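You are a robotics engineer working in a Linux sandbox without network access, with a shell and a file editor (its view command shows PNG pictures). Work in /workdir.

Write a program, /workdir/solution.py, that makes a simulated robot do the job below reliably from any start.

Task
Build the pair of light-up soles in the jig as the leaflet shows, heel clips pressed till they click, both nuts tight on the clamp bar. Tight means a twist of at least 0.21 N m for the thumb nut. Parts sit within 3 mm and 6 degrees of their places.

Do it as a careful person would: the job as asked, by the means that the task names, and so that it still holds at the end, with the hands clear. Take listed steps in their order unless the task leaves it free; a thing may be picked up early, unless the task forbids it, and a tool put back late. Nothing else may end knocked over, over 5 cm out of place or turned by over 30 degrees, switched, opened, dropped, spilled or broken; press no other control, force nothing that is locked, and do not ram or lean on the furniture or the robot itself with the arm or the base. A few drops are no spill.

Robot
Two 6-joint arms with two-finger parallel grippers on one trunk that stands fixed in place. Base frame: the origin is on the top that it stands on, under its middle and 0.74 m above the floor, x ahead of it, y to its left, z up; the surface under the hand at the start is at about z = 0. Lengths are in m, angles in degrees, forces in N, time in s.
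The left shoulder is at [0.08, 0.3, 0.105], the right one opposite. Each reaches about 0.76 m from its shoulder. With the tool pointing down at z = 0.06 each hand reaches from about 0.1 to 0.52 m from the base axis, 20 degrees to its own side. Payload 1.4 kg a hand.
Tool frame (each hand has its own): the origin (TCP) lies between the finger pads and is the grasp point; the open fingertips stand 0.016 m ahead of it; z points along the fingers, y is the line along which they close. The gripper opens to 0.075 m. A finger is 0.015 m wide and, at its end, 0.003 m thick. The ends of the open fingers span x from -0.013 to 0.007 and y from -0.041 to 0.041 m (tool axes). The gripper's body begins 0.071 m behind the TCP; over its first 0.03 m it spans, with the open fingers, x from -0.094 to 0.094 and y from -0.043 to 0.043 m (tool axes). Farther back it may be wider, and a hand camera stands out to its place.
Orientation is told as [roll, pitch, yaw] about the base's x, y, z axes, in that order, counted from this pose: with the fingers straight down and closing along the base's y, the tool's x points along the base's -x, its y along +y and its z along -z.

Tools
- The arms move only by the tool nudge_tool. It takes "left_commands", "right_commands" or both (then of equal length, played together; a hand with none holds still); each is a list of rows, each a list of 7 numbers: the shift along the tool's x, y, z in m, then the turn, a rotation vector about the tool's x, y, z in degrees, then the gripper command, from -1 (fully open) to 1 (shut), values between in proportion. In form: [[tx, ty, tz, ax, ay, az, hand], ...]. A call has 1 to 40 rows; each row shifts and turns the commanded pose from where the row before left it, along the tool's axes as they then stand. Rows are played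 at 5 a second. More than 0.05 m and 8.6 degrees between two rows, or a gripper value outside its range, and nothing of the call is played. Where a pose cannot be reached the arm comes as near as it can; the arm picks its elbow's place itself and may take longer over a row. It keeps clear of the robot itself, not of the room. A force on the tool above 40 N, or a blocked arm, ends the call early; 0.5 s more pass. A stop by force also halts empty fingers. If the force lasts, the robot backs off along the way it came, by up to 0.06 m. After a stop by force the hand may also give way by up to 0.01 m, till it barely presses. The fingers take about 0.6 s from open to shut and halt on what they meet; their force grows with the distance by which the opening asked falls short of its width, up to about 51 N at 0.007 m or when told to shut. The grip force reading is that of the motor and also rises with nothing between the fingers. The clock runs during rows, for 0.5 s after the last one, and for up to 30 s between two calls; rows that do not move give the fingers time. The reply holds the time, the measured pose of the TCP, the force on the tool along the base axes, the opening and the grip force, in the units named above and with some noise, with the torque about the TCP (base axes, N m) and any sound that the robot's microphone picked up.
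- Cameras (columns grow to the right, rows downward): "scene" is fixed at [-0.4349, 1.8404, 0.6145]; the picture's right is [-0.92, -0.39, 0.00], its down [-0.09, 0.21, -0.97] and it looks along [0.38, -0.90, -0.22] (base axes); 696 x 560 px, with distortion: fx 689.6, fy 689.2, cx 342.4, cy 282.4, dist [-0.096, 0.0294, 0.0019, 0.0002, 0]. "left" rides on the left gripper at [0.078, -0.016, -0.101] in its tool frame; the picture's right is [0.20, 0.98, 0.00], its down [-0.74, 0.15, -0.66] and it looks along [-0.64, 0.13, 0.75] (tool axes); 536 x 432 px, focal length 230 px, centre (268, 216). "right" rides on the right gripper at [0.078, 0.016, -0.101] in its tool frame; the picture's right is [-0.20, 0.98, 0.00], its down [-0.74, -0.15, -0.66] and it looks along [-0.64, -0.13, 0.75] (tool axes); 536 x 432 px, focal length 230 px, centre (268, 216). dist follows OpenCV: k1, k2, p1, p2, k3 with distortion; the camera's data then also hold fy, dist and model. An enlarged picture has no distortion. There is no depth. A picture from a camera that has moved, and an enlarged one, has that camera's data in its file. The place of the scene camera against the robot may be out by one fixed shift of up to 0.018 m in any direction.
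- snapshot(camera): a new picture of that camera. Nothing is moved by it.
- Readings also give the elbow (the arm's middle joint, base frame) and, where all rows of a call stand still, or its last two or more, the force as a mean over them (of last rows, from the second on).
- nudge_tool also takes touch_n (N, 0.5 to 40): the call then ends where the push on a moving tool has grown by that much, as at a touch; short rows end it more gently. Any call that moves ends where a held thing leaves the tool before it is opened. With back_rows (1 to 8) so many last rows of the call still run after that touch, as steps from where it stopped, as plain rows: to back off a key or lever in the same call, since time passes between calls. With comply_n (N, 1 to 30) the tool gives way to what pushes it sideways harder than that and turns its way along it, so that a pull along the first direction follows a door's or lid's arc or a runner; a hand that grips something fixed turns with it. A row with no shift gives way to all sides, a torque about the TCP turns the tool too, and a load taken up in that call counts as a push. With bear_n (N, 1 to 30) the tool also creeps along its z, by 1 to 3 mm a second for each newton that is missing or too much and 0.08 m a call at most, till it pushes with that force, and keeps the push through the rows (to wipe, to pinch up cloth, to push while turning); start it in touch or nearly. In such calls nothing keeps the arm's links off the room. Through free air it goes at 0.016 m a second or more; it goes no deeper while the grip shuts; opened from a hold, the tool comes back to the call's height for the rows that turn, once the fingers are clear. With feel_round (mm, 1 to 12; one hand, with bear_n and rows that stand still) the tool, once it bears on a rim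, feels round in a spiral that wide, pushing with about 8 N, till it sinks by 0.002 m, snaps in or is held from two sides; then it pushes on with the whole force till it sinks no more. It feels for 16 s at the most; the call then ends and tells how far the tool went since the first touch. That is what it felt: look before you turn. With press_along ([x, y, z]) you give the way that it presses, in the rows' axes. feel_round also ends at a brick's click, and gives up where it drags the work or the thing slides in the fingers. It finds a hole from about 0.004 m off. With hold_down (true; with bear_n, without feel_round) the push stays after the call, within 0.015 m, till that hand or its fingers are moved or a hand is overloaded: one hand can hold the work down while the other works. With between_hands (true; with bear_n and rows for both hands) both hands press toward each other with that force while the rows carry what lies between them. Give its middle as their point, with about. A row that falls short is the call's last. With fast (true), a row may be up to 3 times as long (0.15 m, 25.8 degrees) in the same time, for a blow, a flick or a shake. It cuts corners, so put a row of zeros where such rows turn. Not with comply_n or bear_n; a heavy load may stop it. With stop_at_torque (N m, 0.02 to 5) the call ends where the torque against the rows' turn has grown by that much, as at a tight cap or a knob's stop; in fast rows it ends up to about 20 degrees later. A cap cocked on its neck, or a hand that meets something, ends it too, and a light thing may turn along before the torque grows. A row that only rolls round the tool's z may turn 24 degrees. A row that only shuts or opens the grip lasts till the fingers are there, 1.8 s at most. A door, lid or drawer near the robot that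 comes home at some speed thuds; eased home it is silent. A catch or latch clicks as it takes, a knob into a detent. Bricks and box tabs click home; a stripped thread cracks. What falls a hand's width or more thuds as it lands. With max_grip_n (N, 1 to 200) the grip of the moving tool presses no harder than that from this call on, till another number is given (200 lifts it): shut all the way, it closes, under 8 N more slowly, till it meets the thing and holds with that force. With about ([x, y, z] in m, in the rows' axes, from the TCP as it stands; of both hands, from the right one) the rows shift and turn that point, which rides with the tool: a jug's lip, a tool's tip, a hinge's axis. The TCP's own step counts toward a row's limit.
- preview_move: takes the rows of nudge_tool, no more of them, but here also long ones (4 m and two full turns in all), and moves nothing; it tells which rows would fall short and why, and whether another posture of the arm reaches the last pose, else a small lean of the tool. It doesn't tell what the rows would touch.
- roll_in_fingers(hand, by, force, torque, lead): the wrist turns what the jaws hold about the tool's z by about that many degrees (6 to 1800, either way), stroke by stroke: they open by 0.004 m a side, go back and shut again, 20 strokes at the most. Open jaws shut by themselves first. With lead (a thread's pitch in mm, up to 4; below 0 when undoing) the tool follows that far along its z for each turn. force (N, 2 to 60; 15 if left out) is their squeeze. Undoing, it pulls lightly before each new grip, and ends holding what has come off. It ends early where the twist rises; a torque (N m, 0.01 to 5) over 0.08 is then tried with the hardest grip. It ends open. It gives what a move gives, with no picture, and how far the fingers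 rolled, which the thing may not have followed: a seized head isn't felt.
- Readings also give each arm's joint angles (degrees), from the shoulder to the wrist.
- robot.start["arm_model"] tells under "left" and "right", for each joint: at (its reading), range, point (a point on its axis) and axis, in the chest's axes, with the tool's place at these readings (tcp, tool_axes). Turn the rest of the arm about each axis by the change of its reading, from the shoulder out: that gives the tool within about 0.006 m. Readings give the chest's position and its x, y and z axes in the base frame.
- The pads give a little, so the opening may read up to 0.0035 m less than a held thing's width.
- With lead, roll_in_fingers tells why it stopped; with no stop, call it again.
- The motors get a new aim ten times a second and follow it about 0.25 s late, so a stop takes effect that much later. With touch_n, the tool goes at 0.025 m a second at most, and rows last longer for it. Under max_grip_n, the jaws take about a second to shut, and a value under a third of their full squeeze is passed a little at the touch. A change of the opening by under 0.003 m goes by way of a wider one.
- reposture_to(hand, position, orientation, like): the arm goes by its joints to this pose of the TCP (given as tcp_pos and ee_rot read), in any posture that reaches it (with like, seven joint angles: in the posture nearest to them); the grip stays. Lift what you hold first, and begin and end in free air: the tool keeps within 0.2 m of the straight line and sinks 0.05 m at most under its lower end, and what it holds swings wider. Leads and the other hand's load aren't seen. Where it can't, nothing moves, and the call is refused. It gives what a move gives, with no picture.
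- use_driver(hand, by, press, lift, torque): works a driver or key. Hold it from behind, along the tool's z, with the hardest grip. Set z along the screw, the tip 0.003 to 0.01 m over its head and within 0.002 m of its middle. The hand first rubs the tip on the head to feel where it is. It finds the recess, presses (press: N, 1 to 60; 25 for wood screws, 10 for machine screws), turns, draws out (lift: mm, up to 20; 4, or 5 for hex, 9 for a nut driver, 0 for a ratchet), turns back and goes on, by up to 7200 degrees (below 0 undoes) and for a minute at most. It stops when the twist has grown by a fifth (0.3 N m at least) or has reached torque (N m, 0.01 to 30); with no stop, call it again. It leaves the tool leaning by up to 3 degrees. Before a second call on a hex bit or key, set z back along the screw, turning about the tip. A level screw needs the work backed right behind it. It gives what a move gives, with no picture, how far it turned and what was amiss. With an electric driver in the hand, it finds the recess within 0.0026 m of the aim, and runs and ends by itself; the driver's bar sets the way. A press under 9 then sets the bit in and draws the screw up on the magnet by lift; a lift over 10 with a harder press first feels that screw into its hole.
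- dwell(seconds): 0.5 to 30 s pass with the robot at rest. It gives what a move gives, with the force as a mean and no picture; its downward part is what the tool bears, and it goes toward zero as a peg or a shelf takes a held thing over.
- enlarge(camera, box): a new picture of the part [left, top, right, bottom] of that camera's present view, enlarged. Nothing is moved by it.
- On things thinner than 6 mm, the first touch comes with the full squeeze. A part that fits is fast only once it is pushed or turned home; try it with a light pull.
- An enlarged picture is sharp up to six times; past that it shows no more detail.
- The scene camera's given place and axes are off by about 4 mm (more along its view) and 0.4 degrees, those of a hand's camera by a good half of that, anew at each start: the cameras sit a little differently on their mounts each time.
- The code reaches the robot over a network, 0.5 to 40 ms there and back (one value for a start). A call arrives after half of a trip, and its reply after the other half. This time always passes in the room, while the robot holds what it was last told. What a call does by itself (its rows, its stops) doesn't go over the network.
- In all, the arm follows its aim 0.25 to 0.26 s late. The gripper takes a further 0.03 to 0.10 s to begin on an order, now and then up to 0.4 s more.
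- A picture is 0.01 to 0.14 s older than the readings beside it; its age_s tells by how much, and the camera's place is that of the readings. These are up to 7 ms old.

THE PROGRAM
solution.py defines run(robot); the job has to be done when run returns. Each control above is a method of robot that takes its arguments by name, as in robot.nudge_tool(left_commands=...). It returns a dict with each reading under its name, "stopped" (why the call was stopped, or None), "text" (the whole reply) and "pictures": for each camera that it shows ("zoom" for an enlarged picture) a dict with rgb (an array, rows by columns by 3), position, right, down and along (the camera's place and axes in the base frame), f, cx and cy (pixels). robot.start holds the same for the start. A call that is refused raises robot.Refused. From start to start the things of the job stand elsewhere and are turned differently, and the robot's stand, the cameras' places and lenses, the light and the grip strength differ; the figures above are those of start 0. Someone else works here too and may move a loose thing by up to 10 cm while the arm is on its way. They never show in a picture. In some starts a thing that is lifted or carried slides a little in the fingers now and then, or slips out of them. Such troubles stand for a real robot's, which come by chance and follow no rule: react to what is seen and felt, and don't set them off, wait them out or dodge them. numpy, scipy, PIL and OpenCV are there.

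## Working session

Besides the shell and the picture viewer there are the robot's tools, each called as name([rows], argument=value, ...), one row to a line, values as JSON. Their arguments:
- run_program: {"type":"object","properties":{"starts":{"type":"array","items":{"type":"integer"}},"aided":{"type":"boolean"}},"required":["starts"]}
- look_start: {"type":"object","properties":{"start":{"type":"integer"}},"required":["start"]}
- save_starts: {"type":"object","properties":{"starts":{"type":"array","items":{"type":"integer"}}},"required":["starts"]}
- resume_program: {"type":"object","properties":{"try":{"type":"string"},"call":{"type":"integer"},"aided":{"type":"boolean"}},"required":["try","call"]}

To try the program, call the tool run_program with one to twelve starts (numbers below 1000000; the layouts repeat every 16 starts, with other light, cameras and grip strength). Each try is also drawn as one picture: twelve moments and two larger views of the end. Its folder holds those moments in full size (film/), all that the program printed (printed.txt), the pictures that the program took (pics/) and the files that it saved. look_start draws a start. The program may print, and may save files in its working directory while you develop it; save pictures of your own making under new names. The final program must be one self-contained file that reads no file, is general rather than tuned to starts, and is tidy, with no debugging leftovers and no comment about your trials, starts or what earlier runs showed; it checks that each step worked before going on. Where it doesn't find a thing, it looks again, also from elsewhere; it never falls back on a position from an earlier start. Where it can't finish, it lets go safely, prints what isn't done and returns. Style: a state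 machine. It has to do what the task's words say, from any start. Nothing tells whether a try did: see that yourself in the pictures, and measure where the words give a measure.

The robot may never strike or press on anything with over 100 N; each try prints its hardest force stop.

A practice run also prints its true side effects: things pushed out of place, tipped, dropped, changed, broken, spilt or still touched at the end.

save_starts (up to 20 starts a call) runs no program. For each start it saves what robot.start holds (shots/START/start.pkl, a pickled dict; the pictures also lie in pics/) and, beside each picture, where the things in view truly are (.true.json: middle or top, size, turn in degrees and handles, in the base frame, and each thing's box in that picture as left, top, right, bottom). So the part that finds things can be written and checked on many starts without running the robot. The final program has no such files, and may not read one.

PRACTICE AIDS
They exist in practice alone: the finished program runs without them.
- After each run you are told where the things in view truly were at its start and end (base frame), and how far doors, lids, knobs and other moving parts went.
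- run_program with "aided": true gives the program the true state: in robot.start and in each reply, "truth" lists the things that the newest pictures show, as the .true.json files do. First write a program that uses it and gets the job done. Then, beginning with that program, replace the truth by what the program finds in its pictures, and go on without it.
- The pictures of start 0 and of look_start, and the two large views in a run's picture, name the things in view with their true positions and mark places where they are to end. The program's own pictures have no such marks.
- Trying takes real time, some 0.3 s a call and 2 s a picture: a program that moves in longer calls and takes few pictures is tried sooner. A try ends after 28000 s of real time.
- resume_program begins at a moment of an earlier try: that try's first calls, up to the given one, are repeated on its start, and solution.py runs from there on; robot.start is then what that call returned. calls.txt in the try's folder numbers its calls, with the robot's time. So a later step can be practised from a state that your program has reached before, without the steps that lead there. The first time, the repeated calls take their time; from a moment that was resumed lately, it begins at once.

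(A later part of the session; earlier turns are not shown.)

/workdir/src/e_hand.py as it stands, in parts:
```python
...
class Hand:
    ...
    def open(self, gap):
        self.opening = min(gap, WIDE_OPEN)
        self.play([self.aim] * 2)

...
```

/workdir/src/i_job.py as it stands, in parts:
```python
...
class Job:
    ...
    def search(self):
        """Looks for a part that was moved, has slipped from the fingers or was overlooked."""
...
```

```bash
cd /workdir; cat > dev/nutst.py <<'E'
import re,sys
for run in sys.argv[1:]:
    st=None;out=[]
    for l in open(f'/workdir/runs/{run}/log.txt'):
        m=re.match(r'== (\w+)',l)
        if m:
            st=m[1]
            if st in('screw','tighten','find_nut'): out.append([st,[]])
        elif st=='screw' and 'stop_at_torque' in l: out[-1][1].append(float(re.search(r' T ([-\d.]+)',l)[1]))
        elif st=='tighten' and "'max_grip_n': 200" in l: out[-1][1].append(float(re.search(r' T ([-\d.]+)',l)[1]))
    print(run,' | '.join(f'{s[:5]} n={len(v)} '+(f'last {v[-1]}' if s=='screw' and v else ' '.join('%.2f'%x for x in v[1:2]+v[-3:])) for s,v in out))
E
python3 dev/nutst.py 028_start6{4,5,6,7}; sed -n "/== screw ('thumb nut', 1)/,/== tighten/p" runs/028_start64/log.txt | sed -E 's/ +/ /g' | cut -c1-150 | head -24
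```

```text
028_start64 screw n=30 last 0.07 | tight n=23 0.15 0.35 0.41 0.46 | screw n=11 last -0.05 | tight n=18 0.12 0.38 0.43 0.47
028_start65 screw n=11 last 0.05 | tight n=21 0.12 0.38 0.45 0.43 | screw n=11 last -0.08 | tight n=13 0.15 0.36 0.47 0.50
028_start66 screw n=11 last -0.05 | tight n=28 0.02 0.33 0.42 0.46 | screw n=11 last -0.04 | tight n=11 0.10 0.34 0.45 0.41
028_start67 screw n=12 last -0.05 | tight n=15 0.30 0.39 0.51 0.54 | screw n=11 last 0.02 | tight n=21 -0.01 0.37 0.47 0.40
== screw ('thumb nut', 1) [675] t=931 
 [678] r {'fast': True} at [376.01 -28.68 52.43 0.78 0.61 151.43] F [-2.2 -1.6 -1.1] T -0.05 gap 43.0 
 [680] settled [ 0.32 -0.82 0.98 -0.18 -0.09 0. ]
 [681] r {'max_grip_n': 28} at [380.01 -26.42 61.35 -0.43 -0.14 151.51] F [0.2 1.4 1.4] T 0.01 gap 28.2 
 [682] r {'fast': True, 'stop_at_torque': 0.12} at [379.52 -27.8 61.57 -0.52 -0.29 72.31] F [-1.2 -0.4 0.7] T 0.05 gap 28.2 
 [684] r {'fast': True} at [379.79 -26.62 56.39 0.03 0.49 143.29] F [-0.9 -1. 0.1] T 0.01 gap 43.2 
 [685] settled [ 1.02 -0.11 -0.1 0.1 -0.09 -0.11]
 [686] r {'max_grip_n': 28} at [379.76 -26.17 60.05 -0.18 -0.12 143.1 ] F [ 0.2 -0.5 -0.2] T 0.02 gap 26.5 
 [687] r {'fast': True, 'stop_at_torque': 0.12} at [379.25 -29.44 60.15 -0.5 0.68 68.68] F [-3.4 -3.7 -1.1] T 0.04 gap 26.5 
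 [689] r {'fast': True} at [380.25 -25.39 58.3 0.02 -0.04 142.81] F [ 3.3 1.4 -0.2] T -0.01 gap 42.9 
 [690] settled [-0.31 -0.13 -0.96 0.04 0. -0.13]
 [691] r {'max_grip_n': 28} at [379.19 -26.32 59.82 -0.12 -0.41 142.81] F [ 0.4 -1.2 1. ] T -0.03 gap 28.2 
 [692] r {'fast': True, 'stop_at_torque': 0.12} at [378.4 -27. 60.22 -0.46 0.09 68.6 ] F [2.9 2.4 0.9] T 0.06 gap 28.2 
 [694] r {'fast': True} at [380.4 -26.69 58.02 0.27 -0.15 142.42] F [2.2 0.6 0.5] T -0.01 gap 43.4 
 [695] settled [-0.53 -0.93 -0.25 0.02 0.12 0.14]
 [696] r {'max_grip_n': 28} at [379.7 -25.9 61.05 -0.31 -0.48 143.01] F [1.2 0.5 0.7] T 0.01 gap 28.2 
 [697] r {'fast': True, 'stop_at_torque': 0.12} at [379.23 -28.11 61.48 -0.63 0.22 68. ] F [1.1 0.2 0.4] T 0.05 gap 28.0 
 [699] r {'fast': True} at [379.78 -25.85 58.88 -0.08 -0.29 142.81] F [1.9 2.4 0.1] T -0.03 gap 43.0 
 [699] settled [ 0.94 0.6 -1.29 0.19 -0.13 -0.17]
 [700] r {'max_grip_n': 28} at [378.94 -25.83 59.45 0.1 -0.21 142.72] F [ 0. -0.9 -1. ] T 0.0 gap 27.4 
 [701] r {'fast': True, 'stop_at_torque': 0.12} at [379.25 -27.71 59.47 -0.42 -0.01 68.71] F [-0.8 -1.3 0.5] T 0.03 gap 26.7 
 [703] r {'fast': True} at [378.49 -25.55 58.88 0.32 -0.02 142.72] F [-0.6 -0.8 -0.8] T -0.06 gap 42.6 
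 [703] settled [-0.36 0.9 -1.3 0.09 0.22 -0.25]
 [704] r {'max_grip_n': 28} at [378.94 -25.53 59.63 0.11 -0.22 142.62] F [0.1 0.4 0.1] T 0.01 gap 28.5 
```

```bash
cd /workdir; ls; ls src dev bak; wc -l src/*.py; cat solution.py
```

```text
bak
dev
pics
runs
shots
solution.py
src
start0
tmp
bak:
src1
src2
src3

dev:
__pycache__
aimtest.py
an_bob.py
an_drift.py
an_fric.py
ba.py
ba_grp.py
ba_jig.py
ba_jig2.py
ba_parts.py
base.py
boot_jig.py
boot_parts.py
colstat.py
data.py
devrun.py
ed.py
ev.py
exp.py
explore.py
fing0.py
fing1.py
harvest.py
ins.py
jobrun.py
kin.py
kinfit0.py
kinfit1.py
kinfit2.py
layouts.py
leaf.py
ls_truth.py
models0.py
mont.py
nutst.py
off.py
rect.py
showlog.py
sm.sh
st.py
t_aim.py
t_arm.py
t_cal0.py
t_cal1.py
t_j.py
t_lean.py
t_map.py
t_map2.py
t_miss.py
t_plan.py
t_reach.py
t_sag.py
t_small.py
t_survey.py
t_sv.py
t_sv2.py
t_sv3.py
t_sv4.py
t_why.py
t_x.py
v_load.py
v_spot.py
v_tr.py
x_bob.py
x_feel.py
x_seat.py

src:
a_geom.py
b_vision.py
c_models.py
d_arm.py
e_hand.py
f_scene.py
g_bench.py
h_plan.py
i_job.py
   116 src/a_geom.py
   419 src/b_vision.py
   157 src/c_models.py
   179 src/d_arm.py
   290 src/e_hand.py
   145 src/f_scene.py
    97 src/g_bench.py
   208 src/h_plan.py
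   559 src/i_job.py
  2170 total
import sys
sys.path.insert(0,'/workdir/dev')
from x_bob import run
```

```bash
cd /workdir; cp -r src bak/src4; cat src/a_geom.py src/c_models.py src/d_arm.py
```

```text
"""Builds a pair of light-up soles in the jig, in the order that the leaflet shows.

The hand cameras do the measuring: the edges of known shapes are fitted to the pictures. That
tells where a loose part lies, how it sits in the fingers and where the hand truly is over the
jig. A state machine takes each part from the bench to its place and checks every step.
"""
import collections
import copy
import functools
import itertools

import cv2
import numpy as np
from scipy.interpolate import CubicSpline
from scipy.linalg import block_diag
from scipy.spatial.transform import Rotation

MM = 0.001
DEG = np.pi / 180
HANDS = ("left", "right")
UP = np.array([0.0, 0.0, 1.0])
TOOL_DOWN = np.diag([-1.0, 1.0, -1.0])


# ------------------------------------------------------------------------------------ geometry

def turn(vector):
    return cv2.Rodrigues(np.array(vector, float))[0]


def turn_vector(matrix):
    return Rotation.from_matrix(matrix[:3, :3]).as_rotvec()


def pose(rotation=None, position=(0, 0, 0)):
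    result = np.eye(4)
    if rotation is not None:
        result[:3, :3] = rotation
    result[:3, 3] = position
    return result


def flat_pose(x, y, z=0.0, yaw=0.0):
    return pose(turn([0, 0, yaw]), (x, y, z))


def inverse(frame):
    return pose(frame[:3, :3].T, -frame[:3, :3].T @ frame[:3, 3])


def apply(frame, points):
    return np.asarray(points) @ frame[:3, :3].T + frame[:3, 3]


def shifted(frame, offset):
    return pose(frame[:3, :3], frame[:3, 3] + offset)


def yaw_of(frame):
    return np.arctan2(frame[1, 0], frame[0, 0])


def tilt_of(frame):
    return np.arccos(np.clip(abs(frame[2, 2]), 0, 1))


def wrap(angle, period=2 * np.pi):
    return (angle + period / 2) % period - period / 2


def unit(vectors):
    return vectors / np.maximum(np.linalg.norm(vectors, axis=-1, keepdims=True), 1e-12)


def nearest_rotation(matrix):
    left, _, right = np.linalg.svd(np.asarray(matrix, float))
    return left @ right


def difference(start, end):
    """Shift and turn, along the common axes, that lead from one pose to another."""
    return np.r_[end[:3, 3] - start[:3, 3], turn_vector(end[:3, :3] @ start[:3, :3].T)]


def moved(frame, step):
    return pose(turn(step[3:]) @ frame[:3, :3], frame[:3, 3] + step[:3])


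def smooth_loop(points, count):
    points = np.vstack([points, points[:1]]).astype(float)
    length = np.r_[0, np.cumsum(np.linalg.norm(np.diff(points, axis=0), axis=1))]
    return CubicSpline(length, points, bc_type="periodic")(np.arange(count) * length[-1] / count)


def inset(loop, distance):
    """Moves an anticlockwise loop inward."""
    along = unit(np.roll(loop, -1, 0) - np.roll(loop, 1, 0))
    return loop + np.c_[-along[:, 1], along[:, 0]] * np.reshape(distance, (-1, 1))


def rounded_box(length, width, radius, centre=(0, 0), steps=6):
    corners = []
    for quarter, (sx, sy) in enumerate([(1, 1), (-1, 1), (-1, -1), (1, -1)]):
        angle = (quarter + np.linspace(0, 1, steps + 1)) * np.pi / 2
        middle = [sx * (length / 2 - radius), sy * (width / 2 - radius)]
        corners.append(middle + radius * np.c_[np.cos(angle), np.sin(angle)])
    return np.vstack(corners) + centre


def circle(diameter, centre=(0, 0), steps=24):
    angle = np.arange(steps) * 2 * np.pi / steps
    return diameter / 2 * np.c_[np.cos(angle), np.sin(angle)] + centre


def mirrored(loop, sign):
    return loop if sign > 0 else (loop * [1, -1])[::-1]


# --------------------------------------------------------------------------- the parts and the jig
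# Each shape has its origin under its middle and its x toward the toe; sizes are in millimetres.

SOLE = smooth_loop([
    (-84.0, 0.0), (-83.2, -9.4), (-80.3, -18.3), (-73.7, -24.6), (-65.2, -28.4), (-55.9, -29.5),
    (-46.5, -29.5), (-37.1, -28.8), (-27.7, -28.3), (-18.2, -28.1), (-8.9, -29.0), (0.3, -30.4),
    (9.5, -32.3), (18.7, -34.3), (28.1, -35.7), (37.5, -36.5), (47.0, -36.1), (56.4, -34.7),
    (65.6, -31.6), (73.8, -26.4), (80.1, -18.9), (83.4, -9.6), (83.9, 0.0), (82.1, 9.2),
    (78.2, 17.6), (72.1, 24.6), (64.5, 29.7), (56.0, 33.0), (46.9, 35.3), (37.5, 36.4),
    (28.0, 36.3), (18.5, 35.3), (9.2, 33.7), (0.0, 32.3), (-9.1, 31.1), (-18.2, 30.1),
    (-27.6, 29.5), (-37.1, 29.3), (-46.5, 29.5), (-55.9, 29.4), (-65.1, 28.0), (-73.4, 24.2),
    (-79.7, 18.0), (-83.0, 9.4)], 176)
LETTERS = {
    1: [[(50, 37), (-50, 37), (-50, -37), (-34, -37), (-34, 16), (50, 16)]],
    -1: [[(50, 46), (-50, 46), (-50, 25), (-12, 25), (-12, 1), (-50, -23), (-50, -46), (-8, -19),
          (-3, -30), (7, -39), (21, -42), (37, -36), (46, -23), (50, -5)],
         [(34, 25), (34, -5), (29, -17), (20, -21), (9, -17), (4, -5), (4, 25)]]}
SLOT = 54.5
PLATE_TOP, POST_TOP, BAR_TOP, STUD_TOP = 12.0, 40.5, 52.3, 66.3
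STUD = np.array([35.0, 122.0])
MIDSOLE_TOP = 20.0
POCKETS = {"light module": (-54.8, 32, 28, 3.1), "arch shank": (-12.9, 36, 18, 4.0),
           "gel pad": (40.0, 34, 44, 14.1)}


def add_letter(shape, side, centre, size, z, kind):
    for loop in LETTERS[side]:
        shape.edge(np.array(loop) * size / 100 + centre, z, kind)


@functools.lru_cache
def jig_shape(bare_slots=(1, -1)):
    plate = rounded_box(209, 289, 0.5, steps=2)
    jig = Shape("slate", plate, PLATE_TOP, spacing=3.0)
    jig.edge(plate, PLATE_TOP - 0.6)
    jig.edge(plate, 0, FOOT)
    jig.solid((plate, 0, PLATE_TOP - 0.6))
    for side, middle, size in ((1, (0.15, 53.55), 32.9), (-1, (0.0, -54.65), 28.2)):
        if side in bare_slots:
            jig.edge(mirrored(SOLE + [0, SLOT], side), PLATE_TOP + 0.2, LIGHT_PAINT)
            add_letter(jig, side, middle, size, PLATE_TOP + 0.2, LIGHT_PAINT)
        for end in (92, -92):
            jig.edge(circle(8.1, (end, side * 132)), PLATE_TOP + 1.1, LIGHT_PAINT)
        stud = STUD * [1, side]
        jig.edge(circle(22.2, stud), POST_TOP - 0.3, LIGHT_PAINT)
        jig.solid((circle(22, stud), PLATE_TOP, POST_TOP - 0.3))
        jig.solid((circle(8, stud), POST_TOP, STUD_TOP))
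    return jig


def outsole_shape(side):
    outline = mirrored(inset(SOLE, 0.15), side)
    hollow = inset(outline, 2.6)
    outsole = Shape("lilac", outline, 11)
    outsole.edge(outline, 11)
    outsole.edge(outline, 0, FOOT)
    outsole.edge(hollow[::-1], 11)
    outsole.solid((outline, 0, 11), (hollow, 0, 3.2))
    middle, size = ((36.9, -1.05), 21.6) if side > 0 else ((36.85, -0.2), 20.8)
    add_letter(outsole, side, middle, size, 3.35, LIGHT_PAINT)
    return outsole


def midsole_shape(side):
    outline, top = inset(SOLE, 0.12), MIDSOLE_TOP
    front, back = np.arange(45, 132), np.r_[132:176, 0:45]
    rim = inset(outline, 3.05)[front][::-1]
    midsole = Shape("white", mirrored(outline, side), top)
    midsole.edge(mirrored(outline[back], side), top, closed=False)
    midsole.edge(mirrored(outline[front], side), top + 2.9, closed=False)
    midsole.edge(mirrored(rim, side), top + 2.9, closed=False)
    midsole.edge(mirrored(outline, side), 8, FOOT)
    layers = [(outline, 8, top), (inset(outline, 4), 0, top),
              (np.vstack([outline[front], rim]), 8, top + 2.9)]
    for x, length, width, radius in POCKETS.values():
        pocket = rounded_box(length + 1, width + 1, radius + 0.55, (x, -0.5))
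        midsole.edge(mirrored(pocket, side)[::-1], top)
        layers.append((pocket, 0, top - 12))
    midsole.solid(*[(mirrored(loop, side), low, high) for loop, low, high in layers])
    middle, size = ((14.5, -0.67), 10.4) if side > 0 else ((14.55, 0.17), 10.05)
    add_letter(midsole, side, middle, size, top, DARK_PAINT)
    return midsole


def block_shape(colour, outline, height, spacing=1.5):
    block = Shape(colour, outline, height, spacing)
    block.block(outline, 0, height)
    block.solid((outline, 0, height))
    return block


def insole_shape(side):
    insole = block_shape("pink", mirrored(inset(SOLE, 4.4), side), 4.2, 2.0)
    add_letter(insole, side, (-53.8, 6.65), 12, 4.2, DARK_PAINT)
    return insole


def insert_shape(name, colour):
    scale = 0.987 if name == "gel pad" else 0.993
    return block_shape(colour, scale * rounded_box(*POCKETS[name][1:]), 11.4)


def clip_shape():
    half = inset(SOLE, -np.interp(range(176), [10, 24], [3.4, 3.7]))[:25] + [67, 0]
    arc = np.vstack([(half[1:] * [1, -1])[::-1], half])
    along = unit(np.gradient(arc, axis=0))
    inward = np.c_[-along[:, 1], along[:, 0]]
    wall, ledge = np.vstack([arc, (arc + 2.8 * inward)[::-1]]), (arc + 6.0 * inward)[::-1]
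    clip = Shape("blue", np.vstack([arc, (arc + 4 * inward)[::-1]]), 18.8, spacing=1.5)
    clip.edge(wall, 18.8)
    clip.edge(arc, -0.3, FOOT, closed=False)
    clip.wall(wall, 0, 18.8)
    clip.edge(ledge, 7.2, closed=False)
    clip.solid((np.vstack([arc, ledge]), 4.6, 7.2), (wall, 0, 18.8))
    return clip


def bar_shape():
    bar = block_shape("red", rounded_box(276, 27.9, 0.5, steps=2), 11.6, 2.5)
    for end in (1, -1):
        bar.edge(circle(9.3, (end * STUD[1], 0))[::-1], 11.6)
    return bar


def nut_shape():
    rim = circle(29.1, steps=36)
    nut = Shape("brass", rim, 16, spacing=1.0)
    nut.edge(rim, 16, SHINY)
    nut.edge(circle(8.5)[::-1], 16, SHINY)
    nut.edge(rim, 5.3, FOOT)
    nut.wall(rim, 5.3, 16)
    nut.solid((rim, 5.3, 16), (circle(16), 0, 16))
    nut.colour, nut.roughness = "gold", 0.35 * MM
    return nut


def fingers_shape():
    """The outlines that a hand's camera sees of its fingers, wide open, in the grip frame."""
    outer = [(-5.73, 24.43, 67.9), (-5.57, 7.58, 27.17), (-5.47, 2.82, 0.04)]
    inner = [(-5.29, 0.17, -0.25), (5.63, 0.09, 0.08), (18.48, 0.12, 14.33), (45.6, 1.95, 44.45)]
    fingers = Shape("slate", circle(80), 70)
    for side in (1, -1):
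        corners = (np.array(outer + inner) + [0, 37.5, 0]) * [1, side, 1]
        for i, (start, end) in enumerate(zip(corners, corners[1:])):
            inward = (0, 0, 1) if i == 2 else (0, -side if i < 2 else side, 0)
            fingers.line(start, end, inward)
    return fingers


SHAPES = {("jig", 0): jig_shape(), ("heel clip", 0): clip_shape(), ("clamp bar", 0): bar_shape(),
          ("thumb nut", 0): nut_shape(), ("fingers", 0): fingers_shape()}
SHAPES.update({(name, 0): insert_shape(name, colour)
               for name, colour in zip(POCKETS, ("green", "black", "orange"))})
SHAPES.update({(name, side): build(side) for side in (1, -1) for name, build in
               (("outsole", outsole_shape), ("midsole", midsole_shape), ("insole", insole_shape))})


# ---------------------------------------------------------------------------------------- arms
# Poses of a hand are those of its grip frame: the origin lies between the fingertips, z points
# back along the fingers, y is the way they close and x points away from the camera.

GRIP = pose(TOOL_DOWN, (0, 0, 16.3 * MM))
WIDE_OPEN = 75 * MM
JOINTS = [0, 1, 3, 4, 5, 6]
UPRIGHT = np.array([0, 0, 90, 90, 90, 0]) * DEG


class Linkage:
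    """The joints of an arm as the robot describes them."""

    def __init__(self, start, hand):
        model, chest = start["arm_model"][hand], np.array(start["chest position"])
        self.zero = np.array(model["at"])[JOINTS] * DEG
        self.limits = np.array(model["range"])[JOINTS] * DEG
        self.points = np.array(model["point"])[JOINTS] + chest
        self.axes = unit(np.array(model["axis"], float)[JOINTS])
        self.end = pose(nearest_rotation(np.transpose(model["tool_axes"])),
                        np.array(model["tcp"]) + chest) @ GRIP
        self.end, self.points, self.axes = self.chain(UPRIGHT)
        self.zero, self.foot = UPRIGHT, self.points[0] * [1, 1, 0]
        self.senses = np.sign(self.axes[range(6), [2, 1, 1, 1, 0, 2]])
        self.wrist = np.array([self.points[5, 0], self.foot[1], self.points[4, 2]])
        places = np.vstack([self.points[1:4], self.wrist]) - self.foot
        self.shoulder = places[0, 0] + 1j * places[0, 2]
        self.links = np.diff(places[:, 0] + 1j * places[:, 2])

    def chain(self, joints):
        """The grip frame and the joints' points and axes."""
        frame, points, axes = np.eye(4), [], []
        for point, axis, angle in zip(self.points, self.axes, joints - self.zero):
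            points.append(apply(frame, point))
            axes.append(frame[:3, :3] @ axis)
            rotation = turn(axis * angle)
            frame = frame @ pose(rotation, point - rotation @ point)
        return frame @ self.end, np.array(points), np.array(axes)

    def slopes(self, joints, point):
        """How a point of the hand shifts and turns with each joint."""
        _, points, axes = self.chain(joints)
        return np.c_[np.cross(axes, point - points), axes].T

    def solve(self, frames):
        """The joint angles, elbow up, for a frame or a stack of them, and whether they exist."""
        rotation = frames[..., :3, :3] @ self.end[:3, :3].T
        wrist = frames[..., :3, 3] + rotation @ (self.wrist - self.end[:3, 3]) - self.foot
        swing = np.arctan2(wrist[..., 1], wrist[..., 0])
        cos, sin = np.cos(swing)[..., None], np.sin(swing)[..., None]
        ahead = cos * rotation[..., 0, :] + sin * rotation[..., 1, :]
        aside = cos * rotation[..., 1, :] - sin * rotation[..., 0, :]
        pitch = np.arctan2(ahead[..., 2], rotation[..., 2, 2])
        upper, fore, drop = self.links
        span = (np.hypot(wrist[..., 0], wrist[..., 1]) + 1j * wrist[..., 2]
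                - drop * np.exp(-1j * pitch) - self.shoulder)
        bend = (abs(upper) ** 2 + abs(span) ** 2 - abs(fore) ** 2) / (2 * abs(upper) * abs(span))
        rise = np.angle(span) + np.arccos(np.clip(bend, -1, 1))
        shoulder = np.angle(upper) - rise
        elbow = np.angle(fore) - np.angle(span - abs(upper) * np.exp(1j * rise))
        joints = UPRIGHT + self.senses * np.stack([
            swing, shoulder, elbow - shoulder, pitch - elbow,
            -np.arcsin(np.clip(aside[..., 2], -1, 1)), np.arctan2(aside[..., 0], aside[..., 1])], -1)
        return joints, np.abs(bend) < 0.99

    def joints_at(self, frame):
        """As `solve`, refined so that `chain` gives the same frame back."""
        joints = self.solve(frame)[0]
        miss = difference(self.chain(joints)[0], frame)
        return joints + np.linalg.lstsq(self.slopes(joints, frame[:3, 3]), miss, rcond=1e-2)[0]


class Calibration:
    """Learns how far a hand truly is from where the motors say, from things seen lying level.

    The unknowns are six joint offsets, the give of four joints under the arm's weight, the height
    and tilt of the arm's foot, a shift and turn of the hand, and the place and yaw of each
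    landmark: a thing that has not moved between its sightings.
    """
    OFFSETS, GIVE, FOOT, HAND = slice(0, 6), slice(6, 10), slice(10, 13), slice(13, 19)
    PLAY = np.array([0.1, 0.05, 0.05, 0.08, 0.08, 0.08]) * DEG

    def __init__(self, linkage):
        self.linkage, self.landmarks, self.anchor = linkage, [], np.eye(4)
        self.values = np.r_[np.zeros(6), np.array([0.07, 0, 0.65, 0.7]) * DEG,
                            -2 * MM, 0, -0.7 * DEG, np.zeros(6)]
        self.spread = np.diag(np.square(np.r_[
            np.array([0.3, 0.7, 0.8, 3, 2, 2, 0.08, 0.15, 0.15, 0.25]) * DEG,
            3 * MM, 0.5 * DEG, 0.8 * DEG, np.array([1, 1, 1]) * MM, np.full(3, 0.3 * DEG)]))

    def torques(self, joints):
        frame, points, axes = self.linkage.chain(joints)
        masses = np.array([points[2], points[3], apply(frame, [0, 0, 0.106])])
        weights = np.array([[0.7, 0.4, 1], [0, 0.4, 1], [0, 0, 1], [0, 0, 1]])
        levers = weights @ masses - weights.sum(1)[:, None] * points[1:5]
        return np.sum(np.cross(levers, -9.81 * UP) * axes[1:5], 1)

    def errors(self, joints, values):
        return values[self.OFFSETS] + np.r_[0, values[self.GIVE] * self.torques(joints), 0]

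    def ends(self, values):
        """What comes before the first joint and after the last one."""
        foot = pose(None, self.linkage.foot)
        lean = moved(np.eye(4), np.r_[0, 0, values[self.FOOT], 0])
        return self.anchor @ foot @ lean @ inverse(foot), moved(np.eye(4), values[self.HAND])

    def true_frame(self, joints, values=None):
        values = self.values if values is None else values
        before, after = self.ends(values)
        return before @ self.linkage.chain(joints + self.errors(joints, values))[0] @ after

    def joints_for(self, frame):
        """The joint readings at which the hand truly has this pose."""
        before, after = self.ends(self.values)
        joints = self.linkage.joints_at(inverse(before) @ frame @ inverse(after))
        return joints - self.errors(joints - self.values[self.OFFSETS], self.values)

    def room(self, frames):
        """How far the joints, true and as read, stay from their limits at these true poses."""
        before, after = self.ends(self.values)
        joints, reached = self.linkage.solve(inverse(before) @ frames @ inverse(after))
        errors, doubt = self.values[self.OFFSETS], 2 * np.sqrt(np.diag(self.spread)[self.OFFSETS])
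        low = self.linkage.limits[:, 0] + np.maximum(errors + doubt, 0)
        high = self.linkage.limits[:, 1] + np.minimum(errors - doubt, 0)
        return np.where(reached, np.minimum(joints - low, high - joints).min(-1), -np.pi)

    def slopes(self, joints, values, point):
        """How a point of the hand truly shifts and turns with each unknown."""
        point = apply(inverse(self.anchor), point)
        by_joint = self.linkage.slopes(joints + self.errors(joints, values), point)
        frame, level = inverse(self.anchor) @ self.true_frame(joints, values), np.eye(3)[:2]
        return np.c_[by_joint, by_joint[:, 1:5] * self.torques(joints), np.r_[UP, 0, 0, 0],
                     np.c_[np.cross(level, point - self.linkage.foot), level].T,
                     np.r_[frame[:3, :3], np.zeros((3, 3))],
                     np.c_[np.cross(frame[:3, :3].T, point - frame[:3, 3]), frame[:3, :3].T].T,
                     np.zeros((6, 3 * len(self.landmarks)))]

    def slot(self, landmark):
        return self.HAND.stop + 3 * self.landmarks.index(landmark) + np.arange(3)

    def place(self, landmark, height):
        x, y, yaw = self.values[self.slot(landmark)]
        return flat_pose(x, y, height, yaw)

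    def forget(self, landmark):
        if landmark in self.landmarks:
            keep = np.delete(np.arange(len(self.values)), self.slot(landmark))
            self.values, self.spread = self.values[keep], self.spread[np.ix_(keep, keep)]
            self.landmarks.remove(landmark)

    def learn(self, joints, seen, spread, height, landmark):
        """Takes in a thing's pose in the grip frame; False if that does not fit what is known."""
        guess = self.true_frame(joints) @ seen
        if landmark not in self.landmarks:
            self.landmarks.append(landmark)
            self.values = np.r_[self.values, guess[:2, 3], yaw_of(guess)]
            self.spread = block_diag(self.spread, 0.01 * np.eye(3))
        slot = self.slot(landmark)
        axes, play = np.kron(np.eye(2), guess[:3, :3]), self.linkage.slopes(joints, guess[:3, 3])
        noise = (2 * axes @ spread @ axes.T + (play * self.PLAY ** 2) @ play.T
                 + np.diag(np.square([0.3 * MM] * 3 + [0.06 * DEG] * 3)))
        values = self.values
        for _ in range(2):
            frame = self.true_frame(joints, values) @ seen
            x, y, yaw = values[slot]
            yaw = yaw_of(frame) - wrap(yaw_of(frame) - yaw, np.pi)
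            slopes = self.slopes(joints, values, frame[:3, 3])
            slopes[[0, 1, 5], slot] = -1
            miss = difference(flat_pose(x, y, height, yaw), frame)
            surprise = slopes @ (values - self.values) - miss
            weight = np.linalg.inv(slopes @ self.spread @ slopes.T + noise)
            gain = self.spread @ slopes.T @ weight
            values = self.values + gain @ surprise
        if surprise @ weight @ surprise > 35:
            return False
        self.values, self.spread = values, self.spread - gain @ slopes @ self.spread
        return True
```

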